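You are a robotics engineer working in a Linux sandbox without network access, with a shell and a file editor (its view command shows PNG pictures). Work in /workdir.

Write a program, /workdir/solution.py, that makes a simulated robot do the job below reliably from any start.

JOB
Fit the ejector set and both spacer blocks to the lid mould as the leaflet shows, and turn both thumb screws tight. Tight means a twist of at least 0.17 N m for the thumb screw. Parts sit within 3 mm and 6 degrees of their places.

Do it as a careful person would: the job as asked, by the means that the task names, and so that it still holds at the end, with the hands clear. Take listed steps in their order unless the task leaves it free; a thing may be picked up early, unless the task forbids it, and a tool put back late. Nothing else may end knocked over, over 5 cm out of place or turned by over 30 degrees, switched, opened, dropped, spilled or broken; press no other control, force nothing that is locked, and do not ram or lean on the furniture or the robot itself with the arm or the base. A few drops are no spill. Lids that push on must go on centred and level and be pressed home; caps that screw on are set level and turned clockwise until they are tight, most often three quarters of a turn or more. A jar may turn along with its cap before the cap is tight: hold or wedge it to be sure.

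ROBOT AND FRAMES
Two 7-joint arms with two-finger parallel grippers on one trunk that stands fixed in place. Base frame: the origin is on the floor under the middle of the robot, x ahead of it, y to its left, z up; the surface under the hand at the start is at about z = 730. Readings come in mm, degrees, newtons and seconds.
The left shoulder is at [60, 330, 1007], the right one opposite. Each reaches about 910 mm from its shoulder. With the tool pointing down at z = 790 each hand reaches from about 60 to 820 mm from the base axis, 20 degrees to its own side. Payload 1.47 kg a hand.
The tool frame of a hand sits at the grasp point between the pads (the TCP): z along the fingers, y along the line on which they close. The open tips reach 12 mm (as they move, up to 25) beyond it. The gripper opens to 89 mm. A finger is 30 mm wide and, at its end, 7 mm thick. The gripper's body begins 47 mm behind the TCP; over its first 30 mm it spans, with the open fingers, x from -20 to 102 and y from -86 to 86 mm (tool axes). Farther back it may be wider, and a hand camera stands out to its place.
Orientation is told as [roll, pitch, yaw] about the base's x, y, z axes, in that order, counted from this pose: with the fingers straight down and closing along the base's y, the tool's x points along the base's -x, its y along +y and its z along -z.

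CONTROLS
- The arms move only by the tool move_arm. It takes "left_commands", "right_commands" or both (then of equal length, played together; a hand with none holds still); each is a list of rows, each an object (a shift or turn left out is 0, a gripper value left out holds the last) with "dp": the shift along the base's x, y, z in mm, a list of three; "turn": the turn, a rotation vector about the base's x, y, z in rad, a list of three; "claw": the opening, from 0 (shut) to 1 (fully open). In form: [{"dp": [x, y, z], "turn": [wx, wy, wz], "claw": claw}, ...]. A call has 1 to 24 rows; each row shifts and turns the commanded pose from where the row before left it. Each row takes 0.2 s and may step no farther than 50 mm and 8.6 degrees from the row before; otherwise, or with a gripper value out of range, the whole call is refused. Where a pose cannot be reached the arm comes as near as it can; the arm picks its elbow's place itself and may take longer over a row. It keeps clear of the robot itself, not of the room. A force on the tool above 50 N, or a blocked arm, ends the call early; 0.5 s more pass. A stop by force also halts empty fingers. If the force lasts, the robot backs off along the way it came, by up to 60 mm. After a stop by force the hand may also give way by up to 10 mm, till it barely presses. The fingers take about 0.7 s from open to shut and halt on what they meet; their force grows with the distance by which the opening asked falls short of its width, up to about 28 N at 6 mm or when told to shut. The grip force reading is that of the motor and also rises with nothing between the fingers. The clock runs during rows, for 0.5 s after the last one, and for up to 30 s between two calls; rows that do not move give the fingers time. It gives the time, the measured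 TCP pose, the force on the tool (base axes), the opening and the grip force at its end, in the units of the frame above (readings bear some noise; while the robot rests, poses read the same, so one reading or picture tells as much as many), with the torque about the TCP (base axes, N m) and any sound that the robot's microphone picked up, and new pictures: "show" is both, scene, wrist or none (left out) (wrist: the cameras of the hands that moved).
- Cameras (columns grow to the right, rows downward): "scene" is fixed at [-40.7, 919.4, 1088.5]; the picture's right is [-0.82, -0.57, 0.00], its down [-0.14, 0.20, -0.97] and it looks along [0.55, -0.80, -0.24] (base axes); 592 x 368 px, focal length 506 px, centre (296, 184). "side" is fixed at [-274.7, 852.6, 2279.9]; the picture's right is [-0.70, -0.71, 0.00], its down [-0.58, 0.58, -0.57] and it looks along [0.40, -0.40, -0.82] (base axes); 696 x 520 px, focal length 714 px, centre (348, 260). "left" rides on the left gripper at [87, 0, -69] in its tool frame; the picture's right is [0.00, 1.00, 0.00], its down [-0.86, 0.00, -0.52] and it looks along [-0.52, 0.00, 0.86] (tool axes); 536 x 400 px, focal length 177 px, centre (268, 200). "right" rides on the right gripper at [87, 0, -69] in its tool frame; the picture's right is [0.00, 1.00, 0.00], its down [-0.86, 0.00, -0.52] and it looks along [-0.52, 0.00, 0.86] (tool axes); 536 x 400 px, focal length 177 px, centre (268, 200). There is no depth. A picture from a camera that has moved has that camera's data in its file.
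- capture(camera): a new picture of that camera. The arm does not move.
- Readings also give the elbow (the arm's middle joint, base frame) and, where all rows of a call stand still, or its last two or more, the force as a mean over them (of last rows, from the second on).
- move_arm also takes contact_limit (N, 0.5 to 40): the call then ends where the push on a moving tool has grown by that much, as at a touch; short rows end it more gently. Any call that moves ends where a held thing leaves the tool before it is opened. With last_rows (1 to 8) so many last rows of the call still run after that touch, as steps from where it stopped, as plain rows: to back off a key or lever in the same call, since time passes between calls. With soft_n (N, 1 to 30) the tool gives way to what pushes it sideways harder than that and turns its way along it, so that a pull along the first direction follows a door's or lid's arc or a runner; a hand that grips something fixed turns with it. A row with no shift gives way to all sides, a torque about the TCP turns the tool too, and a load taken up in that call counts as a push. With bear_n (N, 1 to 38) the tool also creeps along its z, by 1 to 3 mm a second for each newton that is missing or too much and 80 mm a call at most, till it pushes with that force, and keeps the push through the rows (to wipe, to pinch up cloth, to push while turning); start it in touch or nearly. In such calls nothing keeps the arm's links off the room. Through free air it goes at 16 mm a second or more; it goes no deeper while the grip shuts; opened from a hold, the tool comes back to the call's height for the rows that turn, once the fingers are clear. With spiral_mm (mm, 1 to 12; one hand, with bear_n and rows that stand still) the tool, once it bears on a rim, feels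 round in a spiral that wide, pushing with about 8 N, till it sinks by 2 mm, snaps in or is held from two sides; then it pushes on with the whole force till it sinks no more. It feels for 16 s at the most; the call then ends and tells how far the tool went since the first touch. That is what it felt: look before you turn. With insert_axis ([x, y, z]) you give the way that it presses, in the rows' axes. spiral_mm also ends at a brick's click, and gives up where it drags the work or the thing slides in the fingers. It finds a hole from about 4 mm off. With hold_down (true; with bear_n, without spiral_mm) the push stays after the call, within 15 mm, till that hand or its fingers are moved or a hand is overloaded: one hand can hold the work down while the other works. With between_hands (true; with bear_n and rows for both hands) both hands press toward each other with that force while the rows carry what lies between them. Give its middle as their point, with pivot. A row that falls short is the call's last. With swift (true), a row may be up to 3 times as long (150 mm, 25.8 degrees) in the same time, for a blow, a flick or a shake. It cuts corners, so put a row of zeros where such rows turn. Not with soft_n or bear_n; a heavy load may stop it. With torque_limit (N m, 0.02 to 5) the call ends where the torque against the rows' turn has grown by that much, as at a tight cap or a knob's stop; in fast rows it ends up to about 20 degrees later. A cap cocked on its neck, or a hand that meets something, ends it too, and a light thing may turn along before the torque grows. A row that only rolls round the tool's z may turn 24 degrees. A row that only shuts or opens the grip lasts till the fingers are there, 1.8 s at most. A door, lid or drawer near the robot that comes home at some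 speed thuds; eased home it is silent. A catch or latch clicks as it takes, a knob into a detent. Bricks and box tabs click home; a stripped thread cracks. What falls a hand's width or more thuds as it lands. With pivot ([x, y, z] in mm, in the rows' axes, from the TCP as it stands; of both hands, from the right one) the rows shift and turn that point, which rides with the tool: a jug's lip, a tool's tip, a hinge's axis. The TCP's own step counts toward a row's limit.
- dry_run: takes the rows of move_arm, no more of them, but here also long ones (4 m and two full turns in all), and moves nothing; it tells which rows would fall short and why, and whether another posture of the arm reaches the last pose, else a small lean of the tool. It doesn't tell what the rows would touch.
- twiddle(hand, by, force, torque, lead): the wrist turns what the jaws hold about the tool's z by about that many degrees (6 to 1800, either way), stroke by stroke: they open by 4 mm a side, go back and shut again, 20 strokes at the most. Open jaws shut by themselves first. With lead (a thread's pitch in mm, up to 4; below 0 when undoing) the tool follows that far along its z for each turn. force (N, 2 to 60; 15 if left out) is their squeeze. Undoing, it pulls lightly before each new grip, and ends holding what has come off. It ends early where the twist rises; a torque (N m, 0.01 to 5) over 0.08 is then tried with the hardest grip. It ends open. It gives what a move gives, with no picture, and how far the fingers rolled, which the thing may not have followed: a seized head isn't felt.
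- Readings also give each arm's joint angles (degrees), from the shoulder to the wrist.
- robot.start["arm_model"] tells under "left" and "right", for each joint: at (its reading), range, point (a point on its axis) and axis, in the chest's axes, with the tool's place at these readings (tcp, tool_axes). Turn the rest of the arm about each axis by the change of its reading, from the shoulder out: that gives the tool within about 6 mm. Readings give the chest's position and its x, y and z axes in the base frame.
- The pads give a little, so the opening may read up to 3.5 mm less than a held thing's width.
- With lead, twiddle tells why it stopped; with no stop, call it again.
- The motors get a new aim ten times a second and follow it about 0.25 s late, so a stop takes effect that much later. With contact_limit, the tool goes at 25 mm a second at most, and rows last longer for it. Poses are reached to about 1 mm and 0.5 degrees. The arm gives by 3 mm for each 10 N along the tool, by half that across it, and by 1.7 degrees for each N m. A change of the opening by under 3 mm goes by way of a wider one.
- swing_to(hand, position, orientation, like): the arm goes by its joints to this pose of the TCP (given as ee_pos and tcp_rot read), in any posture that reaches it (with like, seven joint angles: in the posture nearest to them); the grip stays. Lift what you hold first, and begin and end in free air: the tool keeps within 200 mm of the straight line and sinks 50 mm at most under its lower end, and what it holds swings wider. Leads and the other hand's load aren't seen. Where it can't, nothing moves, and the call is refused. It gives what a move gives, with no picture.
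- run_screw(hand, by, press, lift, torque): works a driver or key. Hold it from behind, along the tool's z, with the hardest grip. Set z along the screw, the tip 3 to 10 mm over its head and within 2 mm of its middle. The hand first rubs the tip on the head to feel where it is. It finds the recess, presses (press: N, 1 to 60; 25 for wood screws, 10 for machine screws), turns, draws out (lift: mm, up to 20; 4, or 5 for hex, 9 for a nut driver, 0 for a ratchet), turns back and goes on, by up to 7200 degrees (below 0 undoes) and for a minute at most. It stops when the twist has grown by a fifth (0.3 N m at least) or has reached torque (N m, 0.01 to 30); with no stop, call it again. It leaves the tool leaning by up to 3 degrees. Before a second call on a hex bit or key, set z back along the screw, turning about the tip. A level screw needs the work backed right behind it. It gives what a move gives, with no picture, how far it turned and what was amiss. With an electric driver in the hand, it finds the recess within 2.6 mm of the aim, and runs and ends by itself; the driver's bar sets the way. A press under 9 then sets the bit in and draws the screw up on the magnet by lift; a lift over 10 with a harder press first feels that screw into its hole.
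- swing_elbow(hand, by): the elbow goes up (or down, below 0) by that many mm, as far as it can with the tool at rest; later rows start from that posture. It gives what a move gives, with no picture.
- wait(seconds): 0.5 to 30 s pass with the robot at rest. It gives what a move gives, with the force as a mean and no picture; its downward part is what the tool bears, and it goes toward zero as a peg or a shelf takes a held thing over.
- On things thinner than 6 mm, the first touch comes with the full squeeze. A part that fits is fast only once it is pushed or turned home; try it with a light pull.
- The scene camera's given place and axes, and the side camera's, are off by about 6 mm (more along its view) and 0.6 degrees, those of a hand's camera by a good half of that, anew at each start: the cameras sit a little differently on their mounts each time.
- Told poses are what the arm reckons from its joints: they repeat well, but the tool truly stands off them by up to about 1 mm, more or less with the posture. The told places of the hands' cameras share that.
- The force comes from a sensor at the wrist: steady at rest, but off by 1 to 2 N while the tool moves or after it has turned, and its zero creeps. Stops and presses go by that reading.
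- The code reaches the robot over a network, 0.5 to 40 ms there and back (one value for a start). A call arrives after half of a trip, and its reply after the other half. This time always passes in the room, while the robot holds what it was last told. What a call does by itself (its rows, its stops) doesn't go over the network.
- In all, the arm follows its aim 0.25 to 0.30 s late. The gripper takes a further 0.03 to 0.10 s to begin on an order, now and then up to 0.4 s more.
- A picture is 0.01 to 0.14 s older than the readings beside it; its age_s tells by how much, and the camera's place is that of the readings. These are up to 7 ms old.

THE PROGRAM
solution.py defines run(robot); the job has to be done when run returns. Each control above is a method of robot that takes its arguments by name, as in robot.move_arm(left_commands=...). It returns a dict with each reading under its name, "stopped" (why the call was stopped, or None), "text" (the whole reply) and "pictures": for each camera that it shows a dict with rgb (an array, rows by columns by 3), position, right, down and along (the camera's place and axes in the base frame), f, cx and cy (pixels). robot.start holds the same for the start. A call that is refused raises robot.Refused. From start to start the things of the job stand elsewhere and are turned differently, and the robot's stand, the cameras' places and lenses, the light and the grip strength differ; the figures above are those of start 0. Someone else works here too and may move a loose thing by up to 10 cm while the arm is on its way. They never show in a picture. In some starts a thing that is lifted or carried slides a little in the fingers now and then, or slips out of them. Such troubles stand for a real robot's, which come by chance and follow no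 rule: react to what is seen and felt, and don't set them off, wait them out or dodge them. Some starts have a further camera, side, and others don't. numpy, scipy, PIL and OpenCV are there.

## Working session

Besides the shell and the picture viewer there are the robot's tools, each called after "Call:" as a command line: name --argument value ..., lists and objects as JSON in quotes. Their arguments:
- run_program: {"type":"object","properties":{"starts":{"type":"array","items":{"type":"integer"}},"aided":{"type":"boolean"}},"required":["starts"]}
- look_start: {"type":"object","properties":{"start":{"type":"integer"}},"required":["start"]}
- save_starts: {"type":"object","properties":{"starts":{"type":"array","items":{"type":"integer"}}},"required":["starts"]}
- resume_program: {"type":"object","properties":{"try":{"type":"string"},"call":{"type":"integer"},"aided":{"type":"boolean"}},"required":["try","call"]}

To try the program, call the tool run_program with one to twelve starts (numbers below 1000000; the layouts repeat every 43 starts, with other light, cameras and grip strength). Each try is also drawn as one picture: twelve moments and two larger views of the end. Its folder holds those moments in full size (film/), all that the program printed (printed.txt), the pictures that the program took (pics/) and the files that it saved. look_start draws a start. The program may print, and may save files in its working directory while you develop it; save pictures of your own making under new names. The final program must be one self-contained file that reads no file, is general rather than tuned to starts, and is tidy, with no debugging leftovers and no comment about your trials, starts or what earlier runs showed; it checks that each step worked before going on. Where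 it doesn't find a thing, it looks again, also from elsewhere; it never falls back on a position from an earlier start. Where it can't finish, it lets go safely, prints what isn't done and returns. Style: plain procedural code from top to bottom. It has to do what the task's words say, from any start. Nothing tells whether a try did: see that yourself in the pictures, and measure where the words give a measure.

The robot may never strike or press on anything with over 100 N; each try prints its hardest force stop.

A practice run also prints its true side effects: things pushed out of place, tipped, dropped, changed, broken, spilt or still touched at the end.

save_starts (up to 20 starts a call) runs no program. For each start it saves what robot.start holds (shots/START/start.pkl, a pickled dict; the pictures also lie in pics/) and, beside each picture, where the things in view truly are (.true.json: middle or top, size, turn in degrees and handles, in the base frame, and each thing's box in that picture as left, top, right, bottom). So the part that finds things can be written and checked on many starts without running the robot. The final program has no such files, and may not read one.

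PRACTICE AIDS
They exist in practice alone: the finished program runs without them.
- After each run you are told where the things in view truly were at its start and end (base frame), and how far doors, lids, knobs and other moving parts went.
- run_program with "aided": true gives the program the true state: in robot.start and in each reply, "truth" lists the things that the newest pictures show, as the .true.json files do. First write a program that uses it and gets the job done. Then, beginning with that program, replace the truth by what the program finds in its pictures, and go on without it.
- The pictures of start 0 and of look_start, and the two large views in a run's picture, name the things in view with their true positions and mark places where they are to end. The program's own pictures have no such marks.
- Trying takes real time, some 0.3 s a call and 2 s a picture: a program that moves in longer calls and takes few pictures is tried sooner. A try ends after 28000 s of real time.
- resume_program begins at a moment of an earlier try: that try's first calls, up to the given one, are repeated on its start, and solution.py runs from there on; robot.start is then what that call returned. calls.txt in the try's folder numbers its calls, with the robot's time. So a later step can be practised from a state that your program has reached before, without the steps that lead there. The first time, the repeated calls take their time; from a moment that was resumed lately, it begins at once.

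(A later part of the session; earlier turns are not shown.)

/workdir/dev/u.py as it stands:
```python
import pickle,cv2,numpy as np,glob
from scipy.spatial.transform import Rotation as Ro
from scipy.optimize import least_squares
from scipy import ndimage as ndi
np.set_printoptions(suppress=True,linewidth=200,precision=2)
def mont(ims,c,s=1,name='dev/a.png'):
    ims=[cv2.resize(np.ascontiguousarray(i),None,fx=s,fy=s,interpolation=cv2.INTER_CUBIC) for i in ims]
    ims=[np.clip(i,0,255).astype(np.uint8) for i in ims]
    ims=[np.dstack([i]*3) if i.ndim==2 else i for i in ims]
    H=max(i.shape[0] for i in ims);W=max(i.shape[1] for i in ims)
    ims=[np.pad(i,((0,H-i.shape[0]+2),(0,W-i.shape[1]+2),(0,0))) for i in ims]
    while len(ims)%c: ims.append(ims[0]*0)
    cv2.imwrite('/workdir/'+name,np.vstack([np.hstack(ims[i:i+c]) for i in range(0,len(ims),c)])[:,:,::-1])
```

```bash
cd /workdir && mkdir -p src && cat > src/20_motion.py <<'E'
# ---------------------------------------------------------------- moving the arms

def order(name, **arguments):
    """Calls a control of the robot and keeps its readings."""
    reply = getattr(STATE["robot"], name)(**arguments)
    if "left_ee_pos" in reply:
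        STATE["reading"] = reply
    return reply


def reading(hand, name):
    return np.array(STATE["reading"][f"{hand}_{name}"], float)


def tool_pose(hand):
    axes = Rotation.from_euler("xyz", reading(hand, "tcp_rot"), degrees=True).as_matrix()
    return frame(reading(hand, "ee_pos"), axes @ POINTING_DOWN)


def tool_force(hand):
    steady = f"{hand}_mean force" in STATE["reading"]
    return reading(hand, "mean force" if steady else "contact_force")


def tool_axes(yaw, lean=0.0):
    """Fingers down and turned by yaw; a lean over 0 lifts the camera's side."""
    return turn_about(UP, yaw) @ turn_about([0, 1, 0], lean) @ POINTING_DOWN


def bearing(hand, place):
    return np.degrees(np.arctan2(place[1] - SHOULDER[hand][1], place[0] - SHOULDER[hand][0]))


def yaw_and_tilt(hand, pose):
    """The tool's yaw, within the one turn that the wrist allows there, and its tilt vector."""
    tilt = turn_between(-UP, pose[:3, 2])
    level = Rotation.from_rotvec(-tilt).apply(pose[:3, 0])
    start = bearing(hand, pose[:3, 3])
    return start + (np.degrees(np.arctan2(-level[1], -level[0])) - start) % 360, tilt


def poses_between(hand, start, end, step=40.0, angle=7.5):
    (yaw0, tilt0), (yaw1, tilt1) = yaw_and_tilt(hand, start), yaw_and_tilt(hand, end)
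    if abs(yaw1 - yaw0) > 345:
        yaw1 -= 360 * np.sign(yaw1 - yaw0)
    turn = abs(yaw1 - yaw0) + np.degrees(np.linalg.norm(tilt1 - tilt0))
    way = end[:3, 3] - start[:3, 3]
    count = int(np.ceil(max(np.linalg.norm(way) / step, turn / angle, 1)))
    return [frame(start[:3, 3] + way * share,
                  Rotation.from_rotvec(tilt0 + (tilt1 - tilt0) * share).as_matrix()
                  @ tool_axes(yaw0 + (yaw1 - yaw0) * share))
            for share in np.arange(1, count + 1) / count]


def rows_through(hand, goals, step=40.0, angle=7.5):
    poses = [tool_pose(hand)]
    for goal in goals:
        poses += poses_between(hand, poses[-1], goal, step, angle)
    return [{"dp": (b[:3, 3] - a[:3, 3]).tolist(),
             "turn": Rotation.from_matrix(b[:3, :3] @ a[:3, :3].T).as_rotvec().tolist()}
            for a, b in zip(poses, poses[1:])]


def play(hand, rows, **options):
    """Runs any number of rows. Returns why they were stopped, or None."""
    for first in range(0, len(rows), 24):
        reply = order("move_arm", **{f"{hand}_commands": rows[first:first + 24]}, **options)
        if reply["stopped"]:
            return reply["stopped"]
    return None


def still(count):
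    return [{"dp": [0.0, 0.0, 0.0]} for _ in range(count)]


def go(hand, *goals, opening=None, step=40.0, rest=0, **options):
    rows = rows_through(hand, goals, step) + still(rest)
    if opening is not None:
        rows[0]["claw"] = float(min(opening / FULL_OPENING, 1.0))
    return play(hand, rows, **options)


def shift(hand, way, step=40.0, rest=0, **options):
    count = int(np.ceil(max(np.linalg.norm(way) / step, 1)))
    rows = [{"dp": (np.array(way, float) / count).tolist()} for _ in range(count)]
    return play(hand, rows + still(rest), **options)


def settle(hand, goal, within=0.2):
    """Takes out what is left of the way to a pose."""
    for _ in range(4):
        distance, angle = pose_gap(tool_pose(hand), goal)
        if distance < within and angle < within:
            break
        go(hand, goal, rest=1)


def set_opening(hand, opening):
    play(hand, [{"claw": float(np.clip(opening / FULL_OPENING, 0.0, 1.0))}] + still(2))
    return float(reading(hand, "width"))


def swing(hand, pose):
    """Goes to a pose by the joints, with the elbow up. False if the robot refuses."""
    sign = 1 if hand == "right" else -1
    heading = bearing(hand, pose[:3, 3])
    wrist = 180 + heading - yaw_and_tilt(hand, pose)[0]
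    angles = Rotation.from_matrix(pose[:3, :3] @ POINTING_DOWN).as_euler("xyz", degrees=True)
    try:
        order("swing_to", hand=hand, position=pose[:3, 3].tolist(), orientation=angles.tolist(),
              like=[float(sign * heading), 0, 0, 110, 0, 70, float(sign * wrist)])
    except STATE["robot"].Refused:
        return False
    return True


E
cat > src/10_geometry.py <<'E'
# ---------------------------------------------------------------- geometry

def unit(vector):
    vector = np.asarray(vector, float)
    return vector / np.maximum(np.linalg.norm(vector, axis=-1, keepdims=True), 1e-9)


def turn_about(axis, degrees):
    return Rotation.from_rotvec(unit(axis) * np.radians(degrees)).as_matrix()


def turn_between(a, b):
    """The shortest turn from one direction to another, as a rotation vector."""
    normal = np.cross(a, b)
    return unit(normal) * np.arctan2(np.linalg.norm(normal), np.dot(a, b))


def frame(place=(0, 0, 0), axes=np.eye(3)):
    pose = np.eye(4)
    pose[:3, :3], pose[:3, 3] = axes, place
    return pose


def inverse(pose):
    return frame(-pose[:3, 3] @ pose[:3, :3], pose[:3, :3].T)


def apply(pose, points):
    return np.asarray(points, float) @ pose[:3, :3].T + pose[:3, 3]


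def moved(pose, way):
    return frame(pose[:3, 3] + way, pose[:3, :3])


def at_height(pose, z):
    return moved(pose, UP * (z - pose[2, 3]))


def nudged(pose, change):
    """The pose after a shift (mm) and a turn (degrees), both in its own axes."""
    return pose @ frame(change[:3], Rotation.from_rotvec(change[3:6], degrees=True).as_matrix())


def pose_gap(a, b):
    turn = Rotation.from_matrix(a[:3, :3].T @ b[:3, :3]).magnitude()
    return np.linalg.norm(a[:3, 3] - b[:3, 3]), np.degrees(turn)


def heading_of(vector):
    return np.degrees(np.arctan2(vector[1], vector[0]))


E
cat > src/00_head.py <<'E'
import cv2
import numpy as np
from scipy import ndimage
from scipy.optimize import least_squares
from scipy.spatial.transform import Rotation

UP = np.array([0.0, 0.0, 1.0])
POINTING_DOWN = np.diag([-1.0, 1.0, -1.0])
HANDS = ("right", "left")
SHOULDER = {"left": np.array([60.0, 330.0, 1007.0]), "right": np.array([60.0, -330.0, 1007.0])}
FULL_OPENING = 89.0
TABLE_Z = 730.0
MOULD_TOP = 52.0
MOULD_HOLES = [(0, 78, 6.3), (0, -78, 6.3), (26, 48, 3.5), (26, -48, 3.5), (-26, 48, 3.5), (-26, -48, 3.5)]
STATE = {}

E
cat > src/30_pictures.py <<'E'
# ---------------------------------------------------------------- pictures

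def look(hand):
    """A picture from a hand's camera, with the tool's pose and opening at that moment."""
    reply = order("move_arm", **{f"{hand}_commands": still(2)}, show="wrist")
    return as_view(hand, reply["pictures"][hand])


def as_view(hand, picture):
    return {"hand": hand, "tool": tool_pose(hand), "opening": float(reading(hand, "width")),
            "rgb": np.asarray(picture["rgb"], np.float32), "f": picture["f"],
            "centre": np.array([picture["cx"], picture["cy"]]) - 0.5}


def camera_pose(view):
    return view["tool"] @ STATE["mount"][view["hand"]]


def project(view, points, camera=None):
    local = apply(inverse(camera_pose(view) if camera is None else camera), points)
    return view["centre"] + view["f"] * local[..., :2] / np.maximum(local[..., 2:], 1.0)


def point_at(view, pixel, z):
    """Where the ray through a pixel meets the level plane at height z."""
    camera = camera_pose(view)
    ray = camera[:3, :3] @ np.append((np.array(pixel) - view["centre"]) / view["f"], 1.0)
    return camera[:3, 3] + ray * (z - camera[2, 3]) / min(ray[2], -1e-3)


def sample(image, pixels, outside=0.0, how=cv2.INTER_LINEAR):
    """The image's values at a table of pixel positions."""
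    pixels = np.clip(pixels, -1e4, 1e4).astype(np.float32)
    return cv2.remap(image, pixels, None, how, borderValue=(outside,) * 3)


def grid(pose, half_x, half_y, cell):
    """A table of points in a pose's x-y plane."""
    x, y = np.meshgrid(np.arange(-half_x, half_x + 1e-6, cell),
                       np.arange(-half_y, half_y + 1e-6, cell), indexing="ij")
    return apply(pose, np.dstack([x, y, 0 * x]))


def find_hole(view, pose, radius, search=0.0):
    """The middle of a dark round hole near a pose and in its x-y plane, or None."""
    grey = view["rgb"].mean(2)
    if search:
        cell, border = 0.5, np.ceil(radius + 3)
        points = grid(pose, search + border, search + border, cell)
        disc = np.linalg.norm(grid(frame(), border, border, cell), axis=2) > radius
        match = cv2.matchTemplate(np.log(sample(grey, project(view, points)) + 10),
                                  disc.astype(np.float32), cv2.TM_CCOEFF_NORMED)
        if match.max() < 0.7:
            return None
        row, column = np.array(np.unravel_index(match.argmax(), match.shape)) + len(disc) // 2
        pose = frame(points[row, column], pose[:3, :3])
    angles = np.linspace(0, 2 * np.pi, 48, endpoint=False)
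    spokes = np.stack([np.cos(angles), np.sin(angles), 0 * angles], 1)
    steps = np.arange(-2.2, 2.21, 0.1)
    for _ in range(3):
        pixels = project(view, apply(pose, spokes[:, None] * (radius + steps)[:, None]))
        if pixels.min() < 2 or (pixels > np.array(grey.shape[::-1]) - 3).any():
            return None
        slope = np.gradient(sample(grey, pixels, how=cv2.INTER_CUBIC), axis=1)
        slope = ndimage.gaussian_filter1d(slope, 2.0, axis=1)
        weight = np.clip(slope - 0.4 * slope.max(1, keepdims=True), 0, None) + 1e-9
        rim = weight @ steps / weight.sum(1)
        fit = least_squares(lambda x: spokes[:, :2] @ x[:2] + x[2] - rim, np.zeros(3),
                            loss="cauchy", f_scale=0.15)
        pose, radius = pose @ frame([fit.x[0], fit.x[1], 0]), radius + fit.x[2]
    return pose[:3, 3] if np.percentile(np.abs(fit.fun), 80) < 0.3 else None


E
cat > dev/wrap.py <<'E'


import builtins as _b, pickle as _pk, traceback as _tb, time as _tm, sys as _sys
_OUT = []
_VIEWS = []
_CALLS = []
def dbg(*a):
    _OUT.append(' '.join(str(np.round(x, 2).tolist()) if isinstance(x, (np.ndarray, float, np.floating)) else str(x) for x in a))
def print(*a):
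    dbg('##', *a); _b.print(*a)
_order = order
def order(name, **kw):
    stack = [f.name for f in _tb.extract_stack()[:-1] if f.name not in ('play', '<module>', '<listcomp>')]
    try:
        r = _order(name, **kw)
    except Exception as e:
        dbg('REFUSED', name, e); raise
    _CALLS.append((name, kw, {k: v for k, v in r.items() if k != 'pictures'}))
    h = kw.get('hand') or ('left' if 'left_commands' in kw else 'right')
    if h + '_ee_pos' in r:
        known = ('left_', 'right_', 'chest', 'time_s', 'left joints', 'right joints')
        extra = [l for l in r['text'].split('\n') if not l.startswith(known)]
        dbg(len(_CALLS), '%.0fs' % r['time_s'], '/'.join(s for s in stack[-3:]), h[0], r[h + '_ee_pos'], r[h + '_tcp_rot'], 'F', np.round(r.get(h + '_mean force', r[h + '_contact_force']), 1), 'M', r[h + '_moment'], 'w', r[h + '_width'], r[h + '_grasp_force'], *extra)
    else:
        dbg(len(_CALLS), name, r['text'][:400].replace('\n', ' | '))
    return r
_as_view = as_view
def as_view(hand, picture):
    v = _as_view(hand, picture)
    stack = [f.name for f in _tb.extract_stack()[:-1]]
    _VIEWS.append(dict(v, rgb=np.asarray(picture['rgb'], np.uint8), call=len(_CALLS), stack=stack[-5:], truth=STATE['reading'].get('truth'), tag=STATE.get('tag')))
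    v['id'] = len(_VIEWS) - 1
    dbg('   view', len(_VIEWS) - 1, STATE.get('tag') or '')
    return v
_run = run
def run(robot):
    t = _tm.time()
    try:
        _run(robot)
    except Exception:
        dbg(_tb.format_exc()); _b.print(_tb.format_exc()[-600:])
    dbg('real', _tm.time() - t, 'cpu', _tm.process_time())
    open('log.txt', 'w').write('\n'.join(_OUT) + '\n')
    _pk.dump({'views': _VIEWS, 'calls': _CALLS, 'state': {k: v for k, v in STATE.items() if k not in ('robot', 'reading', 'views')}}, open('log.pkl', 'wb'))
E
cat > dev/lib.py <<'E'
import sys,glob
sys.path.insert(0,'/workdir/dev')
from u import *
for f in sorted(glob.glob('/workdir/src/*.py')): exec(compile(open(f).read(),f,'exec'))
def dbg(*a): print(*a)
def load(run):
    d=pickle.load(open(sorted(glob.glob(f'/workdir/runs/{run}/log.pkl'))[-1],'rb'))
    STATE.update(d['state'])
    for v in d['views']: v['rgb']=v['rgb'].astype('f')
    return d['views']
def start_views(s):
    d=pickle.load(open(f'/workdir/shots/{s}/start.pkl','rb'));STATE['reading']=d;STATE['mount']={}
    for h in HANDS:
        p=d['pictures'][h];STATE['mount'][h]=inverse(tool_pose(h))@frame(p['position'],np.array([p['right'],p['down'],p['along']]).T)
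    return [as_view(h,d['pictures'][h]) for h in HANDS]
def truth(s):
    import json
    th={}
    for f in glob.glob(f'/workdir/shots/{s%43}/pics/*.true.json'):
        for t in json.load(open(f))['things']: th[(t['name'],tuple(t['centre']))]=t
    return list(th.values())
E
cat > dev/t.py <<'E'
exec(open('/workdir/dev/lib.py').read())
ims=[]
for s in (0,3,4,14,20,28,36,37,41,29):
    V=start_views(s)
    P=grid(frame([480,0,742]),380,720,3)
    for v in V: ims.append(sample(v['rgb'],project(v,P)))
mont(ims,4)
E
python3 dev/t.py
```

```text
(no output)
```

View /workdir/dev/a.png

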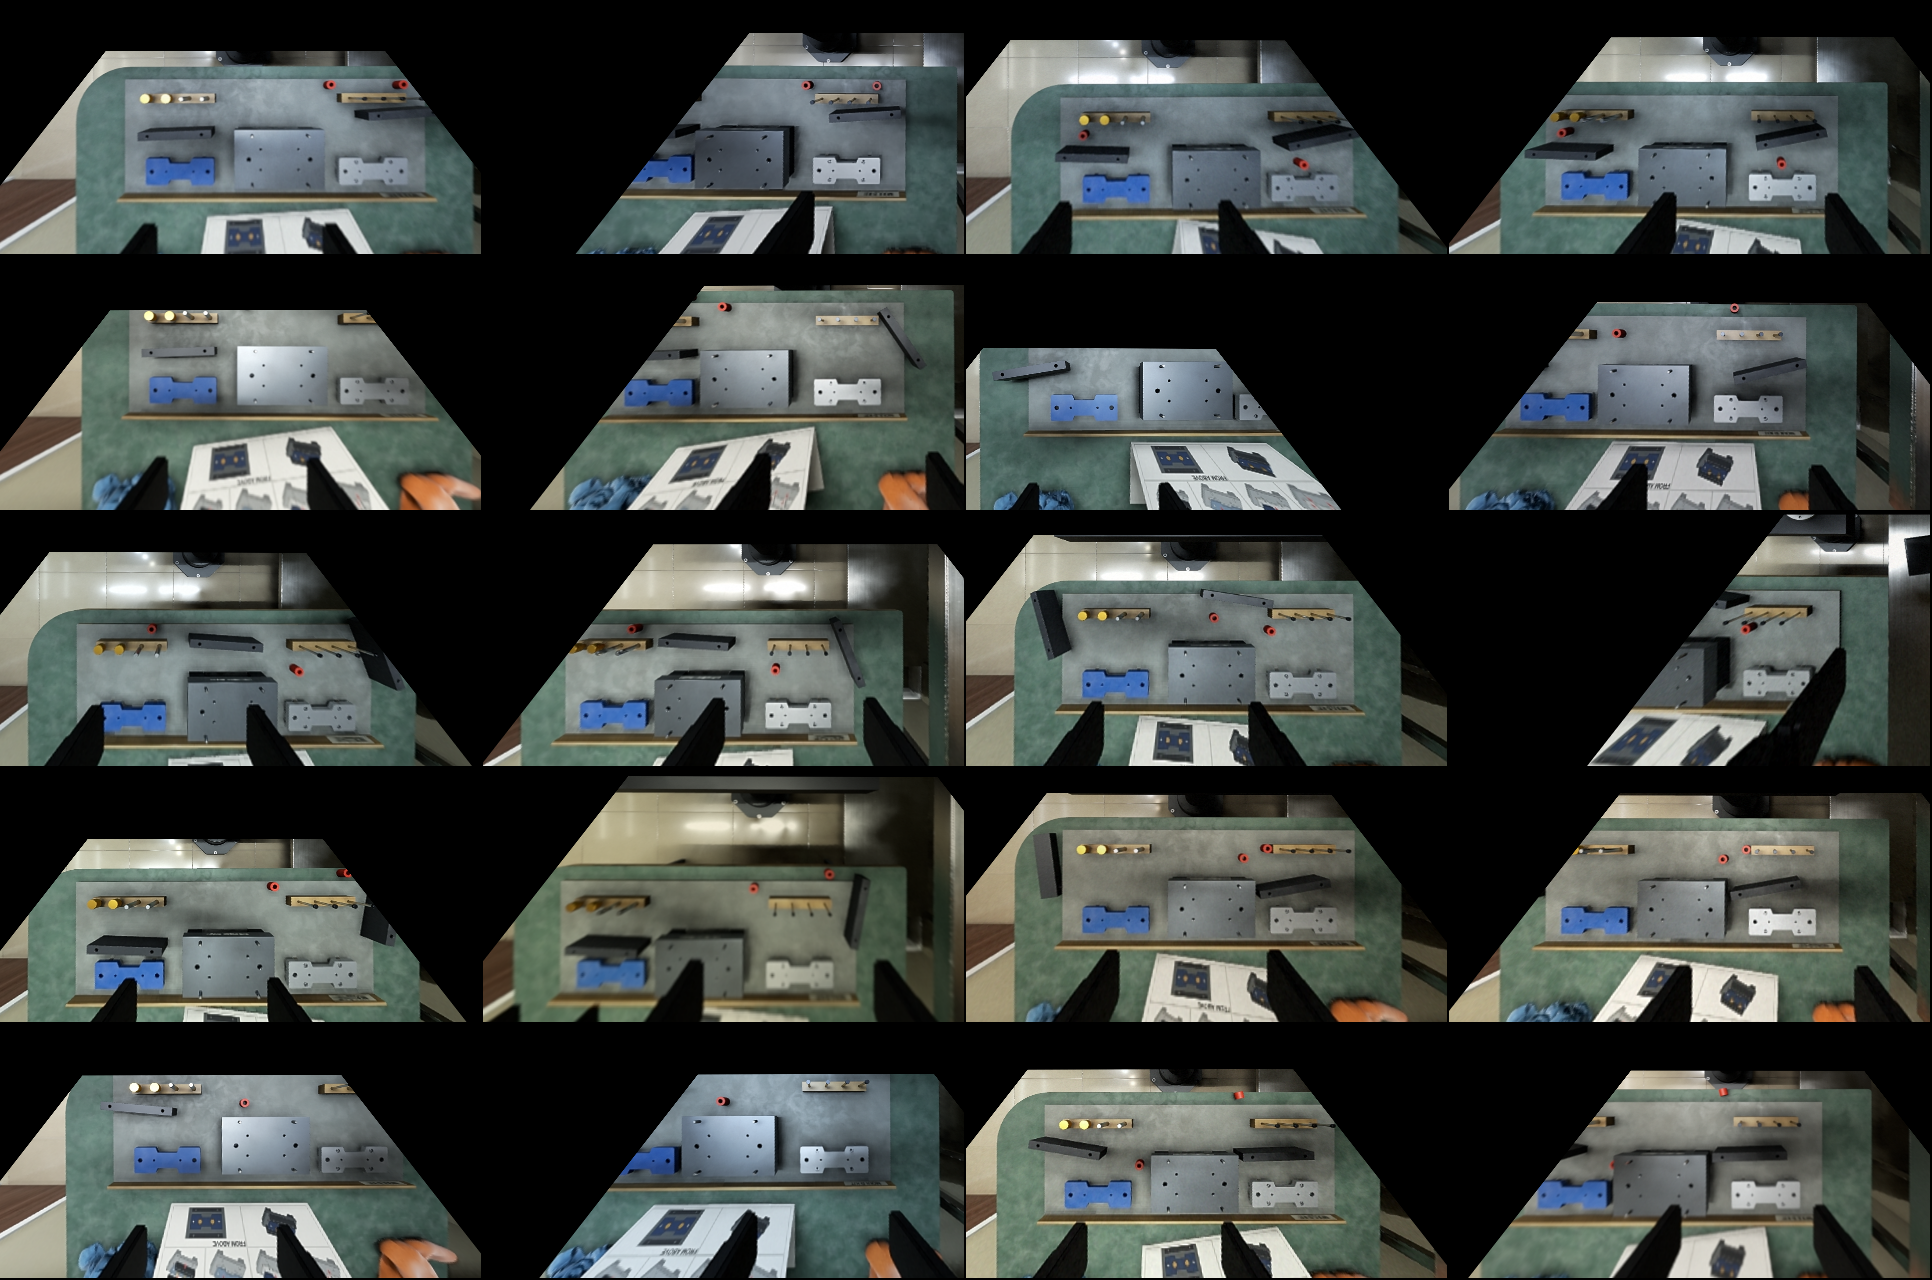

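```bash
cd /workdir && cat > src/40_calibrate.py <<'E'
# ---------------------------------------------------------------- finding the mould

def hole_map(view, points, radius, cell):
    """How much each point of a table looks like the middle of a dark hole, from 0 to 1."""
    shade = np.log(sample(view["rgb"].mean(2), project(view, points)) + 8)
    shade = ndimage.gaussian_filter(shade, 0.3 * radius / cell)
    reach = (radius + 4) / cell
    around = [np.roll(shade, (round(reach * np.cos(a)), round(reach * np.sin(a))), (0, 1))
              for a in np.arange(8) * np.pi / 4]
    return np.clip((np.min(around, 0) - shade) / 0.6, 0, 1)


def search_mould(view, guess, half_x, half_y, yaws, cell):
    """The pose near a guess at which the mould's six holes match best, and the match."""
    points = grid(guess @ frame([0, 0, MOULD_TOP]), half_x + 100, half_y + 100, cell)
    maps = {radius: ndimage.gaussian_filter(
                ndimage.maximum_filter(hole_map(view, points, radius, cell), round(7 / cell) | 1), 1)
            for radius in {hole[2] for hole in MOULD_HOLES}}
    best = (0.0, guess)
    for yaw in yaws:
        axes = turn_about(UP, yaw)
        score = np.mean([np.roll(maps[radius], np.round(-axes[:2] @ [x, y, 0] / cell).astype(int), (0, 1))
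                         for x, y, radius in MOULD_HOLES], 0)
        if score.max() > best[0]:
            place = points[np.unravel_index(score.argmax(), score.shape)]
            best = (score.max(), frame(place - UP * MOULD_TOP, guess[:3, :3] @ axes))
    return best


def find_mould():
    """The rough pose of the mould's foot, from high above."""
    guess = frame([520, 0, TABLE_Z + BOARD_THICKNESS])
    for x, y, z in ((510, 170, 1010), (420, 150, 1010), (600, 150, 1030), (500, 330, 1010)):
        found = []
        for hand in HANDS:
            pose = frame([x, np.sign(SHOULDER[hand][1]) * y, z], tool_axes(180))
            if not swing(hand, pose):
                go(hand, pose)
            found.append(search_mould(look(hand), guess, 200, 260, range(-30, 31, 2), 1.5))
        score, pose = max(found, key=lambda result: result[0])
        if score > 0.62:
            return pose
    raise Trouble("the lid mould is not in sight")


def calibrate(hand):
    """Finds how a hand's camera truly sits, and the mould, by viewing its holes from all round."""
    rough, told = STATE["mould"], STATE["mount"][hand]
    sightings = []
    views = [(180, 0, 60, 105), (180, -20, 62, 90), (180, 22, 25, 75), (90, 0, 30, 70),
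             (135, 0, 45, 75), (180, 0, 65, 50), (225, 0, 45, 75), (270, 0, 30, 70)]
    for yaw, lean, ahead, height in views:
        place = turn_about(UP, yaw) @ [ahead, 0, MOULD_TOP + height]
        go(hand, rough @ frame(place, tool_axes(yaw, lean)))
        view = look(hand)
        near = search_mould(view, rough, 15, 15, range(-4, 5), 1.0)[1]
        for x, y, radius in MOULD_HOLES:
            hole = find_hole(view, near @ frame([x, y, MOULD_TOP]), radius, search=8)
            if hole is not None:
                sightings.append((view, [x, y, MOULD_TOP], project(view, hole)))
    if len(sightings) < 20:
        raise Trouble("the holes of the mould are not seen well")

    def solution(x):
        return nudged(told, x[:6]), nudged(rough, [x[6], x[7], x[8], 0, 0, x[9]])

    def misfit(x):
        mount, mould = solution(x)
        return np.concatenate([project(view, apply(mould, hole), view["tool"] @ mount) - pixel
                               for view, hole, pixel in sightings])

    fit = least_squares(misfit, least_squares(misfit, np.zeros(10)).x, loss="soft_l1", f_scale=0.3)
    dbg("calib", hand, len(sightings), fit.x, np.median(np.abs(fit.fun)), solution(fit.x)[1][:3, 3], heading_of(solution(fit.x)[1][:3, 0]))
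    if np.median(np.abs(fit.fun)) > 0.6:
        raise Trouble("the views of the mould do not agree")
    STATE["mount"][hand], STATE["mould"] = solution(fit.x)
    STATE["mould by"][hand] = STATE["mould"]


E
cat >> src/00_head.py <<'E'
BOARD_THICKNESS = 12.0

class Trouble(Exception):
    """A step did not work out."""


E
cat > dev/t.py <<'E'
exec(open('/workdir/dev/lib.py').read())
import time
t=time.time()
for s in range(43):
    V=start_views(s);c=[t for t in truth(s) if t['name']=='pin plate'][0]['centre']
    o=''
    for v in V:
        sc,p=search_mould(v,frame([520,0,742]),200,260,range(-30,31,2),1.5)
        o+=' | %.2f %s %.0f'%(sc,np.round(p[:2,3]-c[:2]+[50,270]),heading_of(p[:3,0]))
    print(s,o,end='\n' if s%2 else '     ')
print(time.time()-t)
E
python3 dev/t.py
```

```text
0  | 0.92 [ 4. -2.] 0 | 1.00 [-4.  2.] 0     1  | 1.00 [-8. -8.] 0 | 0.84 [-2.  4.] 0
2  | 1.00 [-3.  4.] 0 | 1.00 [ 2. -8.] 0     3  | 0.83 [ 0. -2.] 0 | 0.96 [-4.  1.] 0
4  | 1.00 [-2.  2.] 0 | 1.00 [ 2. -3.] 0     5  | 0.99 [-4.  3.] 0 | 1.00 [-4. -4.] 0
6  | 1.00 [ 0. -3.] 0 | 0.95 [0. 2.] 0     7  | 1.00 [ 5. -2.] 0 | 1.00 [ -1. -12.] 0
8  | 1.00 [-2. -2.] 0 | 0.70 [-2.  6.] 0     9  | 1.00 [-6.  2.] 0 | 0.73 [-1.  0.] 0
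10  | 1.00 [ 0. -2.] 0 | 1.00 [-6. -0.] 0     11  | 1.00 [3. 2.] 0 | 0.99 [-2.  4.] 0
12  | 1.00 [ 3. -0.] 0 | 1.00 [0. 2.] 0     13  | 1.00 [-2.  2.] 0 | 0.78 [2. 4.] 0
14  | 1.00 [ 1. -2.] 0 | 1.00 [-4. -7.] 0     15  | 1.00 [-1. -2.] 0 | 0.99 [-1.  3.] 0
16  | 1.00 [1. 2.] 0 | 0.96 [2. 1.] 0     17  | 0.69 [-2. -2.] 0 | 0.98 [0. 0.] 0
18  | 1.00 [-0.  1.] 0 | 1.00 [-0.  1.] 0     19  | 0.82 [-2. -2.] 0 | 0.82 [-2.  1.] 0
20  | 0.63 [-4. -2.] 0 | 0.53 [-134.  165.] 12     21  | 1.00 [-2. -0.] 0 | 1.00 [ 2. -2.] 0
22  | 0.77 [-6. -2.] 0 | 1.00 [-3. -2.] 0     23  | 1.00 [-1. -8.] 0 | 1.00 [-2.  2.] 0
24  | 1.00 [ 2. -3.] 0 | 0.94 [1. 2.] 0     25  | 0.97 [4. 0.] 0 | 0.83 [0. 2.] 0
26  | 1.00 [-6.  4.] 0 | 1.00 [2. 6.] 0     27  | 1.00 [-2.  2.] 0 | 1.00 [-5. -1.] 0
28  | 1.00 [ 5. -2.] 0 | 0.44 [-48. 136.] 10     29  | 1.00 [ 0. -4.] 0 | 0.74 [-2. -3.] 0
30  | 0.99 [4. 0.] 0 | 0.64 [-1.  4.] 0     31  | 0.72 [-6. -4.] 0 | 1.00 [-6.  5.] 0
32  | 1.00 [-2.  2.] 0 | 0.89 [2. 4.] 0     33  | 0.97 [4. 0.] 0 | 0.86 [-1.  0.] 0
34  | 1.00 [5. 3.] 0 | 1.00 [-1.  0.] 0     35  | 0.97 [2. 0.] 0 | 0.87 [-2.  6.] 0
36  | 1.00 [ 4. -2.] 0 | 0.36 [1. 0.] 0     37  | 1.00 [-5.  1.] 0 | 1.00 [-0.  1.] 0
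38  | 1.00 [ 6. -4.] 0 | 0.99 [ 4. -6.] 0     39  | 0.82 [-2.  0.] 0 | 0.95 [-2.  6.] 0
40  | 0.72 [-6.  2.] 0 | 1.00 [-4. -4.] 0     41  | 1.00 [ 2. -1.] 0 | 1.00 [0. 0.] 0
42  | 1.00 [-3.  8.] 0 | 1.00 [-2.  3.] 0     9.709357261657715
```

```bash
cd /workdir && cat > dev/build.sh <<'E'
#!/bin/bash
cd /workdir; cat src/*.py "$@" dev/wrap.py > solution.py; python3 -m py_compile solution.py
E
chmod +x dev/build.sh
cat > dev/x_common.py <<'E'
def begin(robot):
    STATE.update({"robot": robot, "reading": robot.start, "mount": {}, "mould by": {}})
    for h in HANDS:
        p=robot.start['pictures'][h];STATE['mount'][h]=inverse(tool_pose(h))@frame(p['position'],np.array([p['right'],p['down'],p['along']]).T)
    STATE['mould']=find_mould()
    for h in HANDS: park(h)
    for h in HANDS[::-1]:
        calibrate(h); park(h)
def park(h):
    go(h,at_height(tool_pose(h),930),frame([400,np.sign(SHOULDER[h][1])*380,980],tool_axes(180)))
def M(h,x,y,z,yaw=180,lean=0): return STATE['mould by'][h]@frame([x,y,z],tool_axes(yaw,lean))
def snap(h,tag):
    STATE['tag']=tag; v=look(h); STATE['tag']=None; return v
E
cat > dev/x1.py <<'E'
def run(robot):
    begin(robot)
    h='left'
    go(h,M(h,-15,270,130));go(h,M(h,-15,270,70));snap(h,'pinplate')
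    go(h,M(h,50,270,100,270));snap(h,'pinplate')
    go(h,M(h,50,270,100,90));snap(h,'pinplate')
    go(h,M(h,-155,270,110,90));snap(h,'pins')
    go(h,M(h,-155,200,100,270));snap(h,'pins')
    go(h,M(h,-155,270,100,180));snap(h,'pins')
    go(h,M(h,-155,247,100,180));go(h,M(h,-155,247,90,180,40));snap(h,'pins')
    park(h)
    h='right'
    go(h,M(h,-15,-270,130));go(h,M(h,-15,-270,70));snap(h,'backplate')
    go(h,M(h,50,-270,100,270));snap(h,'backplate')
    go(h,M(h,-60,-270,100,270));snap(h,'spacer')
    go(h,M(h,-60,-270,80,90));snap(h,'spacer')
    go(h,M(h,-155,-230,100,90));snap(h,'rack')
    go(h,M(h,-155,-270,100,180));snap(h,'rack')
    go(h,M(h,-155,-294,70,180,40));snap(h,'rack')
    r=order('dry_run',right_commands=[{'dp':[0,0,50]},{'dp':[-200,0,-50]},{'dp':[700,0,0]}]);dbg(r)
    r=order('dry_run',right_commands=[{'dp':[0,0,50]},{'turn':[0,0,3.1]},{'turn':[0,0,1]}]);dbg(r)
    r=order('dry_run',right_commands=[{'dp':[0,0,50]}]);dbg(r)
    go(h,M(h,-155,-192,130,90),opening=40)
    g=M(h,-155,-192,70,90);go(h,g);settle(h,g);snap(h,'pillar pre')
    set_opening(h,0);snap(h,'pillar held')
    shift(h,[0,0,40],step=10);snap(h,'pillar up')
    go(h,M(h,-155,-192,150,90),M(h,0,-78,150,90))
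    for dx,dy in((15,0),(2.5,0),(1.5,0),(1,0),(0,1.5),(0,-1),(0,0)):
        g=M(h,dx,-78+dy,126,90);go(h,g);settle(h,g);dbg('OFFSET',dx,dy,g[:3,3])
        if dx in(15,0) and dy==0: snap(h,'pillar over')
        shift(h,[0,0,-10],step=1,contact_limit=3);play(h,still(3))
        shift(h,[0,0,-1.5],step=.5,rest=3)
        shift(h,[0,0,-1.5],step=.5,rest=3)
        if dx or dy: go(h,at_height(tool_pose(h),g[2,3]))
    shift(h,[0,0,-25],step=2,contact_limit=8);play(h,still(3));snap(h,'pillar in')
    set_opening(h,40);snap(h,'pillar free')
    shift(h,[0,0,40]);snap(h,'pillar free')
    park(h)
E
dev/build.sh dev/x_common.py dev/x1.py
```

```text
(no output)
```

Call:
run_program --starts '[21]' --aided true

```text
start 21: the program ran to its end; ended at 254 s after 169 calls; force stops 0; side effects: none; picture: runs/007_start21/film.png
truly, at the start (base frame, mm): pin plate middle [548.0, 275.0, 756.0], turned -90.0 degrees; back plate middle [548.0, -265.0, 756.0], turned -90.0 degrees; guide pillar middle [343.0, -187.0, 777.0], turned -90.0 degrees; spring sleeve middle [386.0, -2.0, 752.0], turned -79.0 degrees; spacer block middle [308.0, 256.0, 766.0], turned -93.0 degrees; guide pillar middle [343.0, -237.0, 777.0], turned -90.0 degrees; spring sleeve middle [372.0, -63.0, 752.0], turned 16.0 degrees; spacer block middle [438.0, -265.0, 766.0], turned -88.0 degrees; ejector pin middle [343.0, 344.0, 778.0], turned -90.0 degrees; ejector pin middle [343.0, 298.0, 778.0], turned -90.0 degrees; ejector pin middle [343.0, 252.0, 778.0], turned -90.0 degrees; ejector pin middle [343.0, 206.0, 778.0], turned -90.0 degrees; thumb screw middle [343.0, -289.0, 768.0], turned -90.0 degrees; thumb screw middle [343.0, -343.0, 768.0], turned -90.0 degrees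; lid mould middle [498.0, 5.0, 774.0], turned -90.0 degrees; mould kit board middle [458.0, 5.0, 748.0], turned -90.0 degrees
truly, at the end (base frame, mm): pin plate middle [548.0, 275.0, 756.0], turned -90.0 degrees; back plate middle [548.0, -265.0, 756.0], turned -90.0 degrees; guide pillar middle [498.0, -73.0, 807.0], turned -90.0 degrees; spring sleeve middle [386.0, -2.0, 752.0], turned -79.0 degrees; spacer block middle [308.0, 256.0, 766.0], turned -93.0 degrees; guide pillar middle [342.0, -236.0, 777.0], turned -105.0 degrees; spring sleeve middle [372.0, -63.0, 752.0], turned 16.0 degrees; spacer block middle [438.0, -265.0, 766.0], turned -88.0 degrees; ejector pin middle [343.0, 344.0, 778.0], turned -90.0 degrees; ejector pin middle [343.0, 298.0, 778.0], turned -90.0 degrees; ejector pin middle [343.0, 252.0, 778.0], turned -90.0 degrees; ejector pin middle [343.0, 206.0, 778.0], turned -90.0 degrees; thumb screw middle [343.0, -289.0, 768.0], turned -90.0 degrees; thumb screw middle [343.0, -343.0, 768.0], turned -90.0 degrees; lid mould middle [498.0, 5.0, 774.0], turned -90.0 degrees
```

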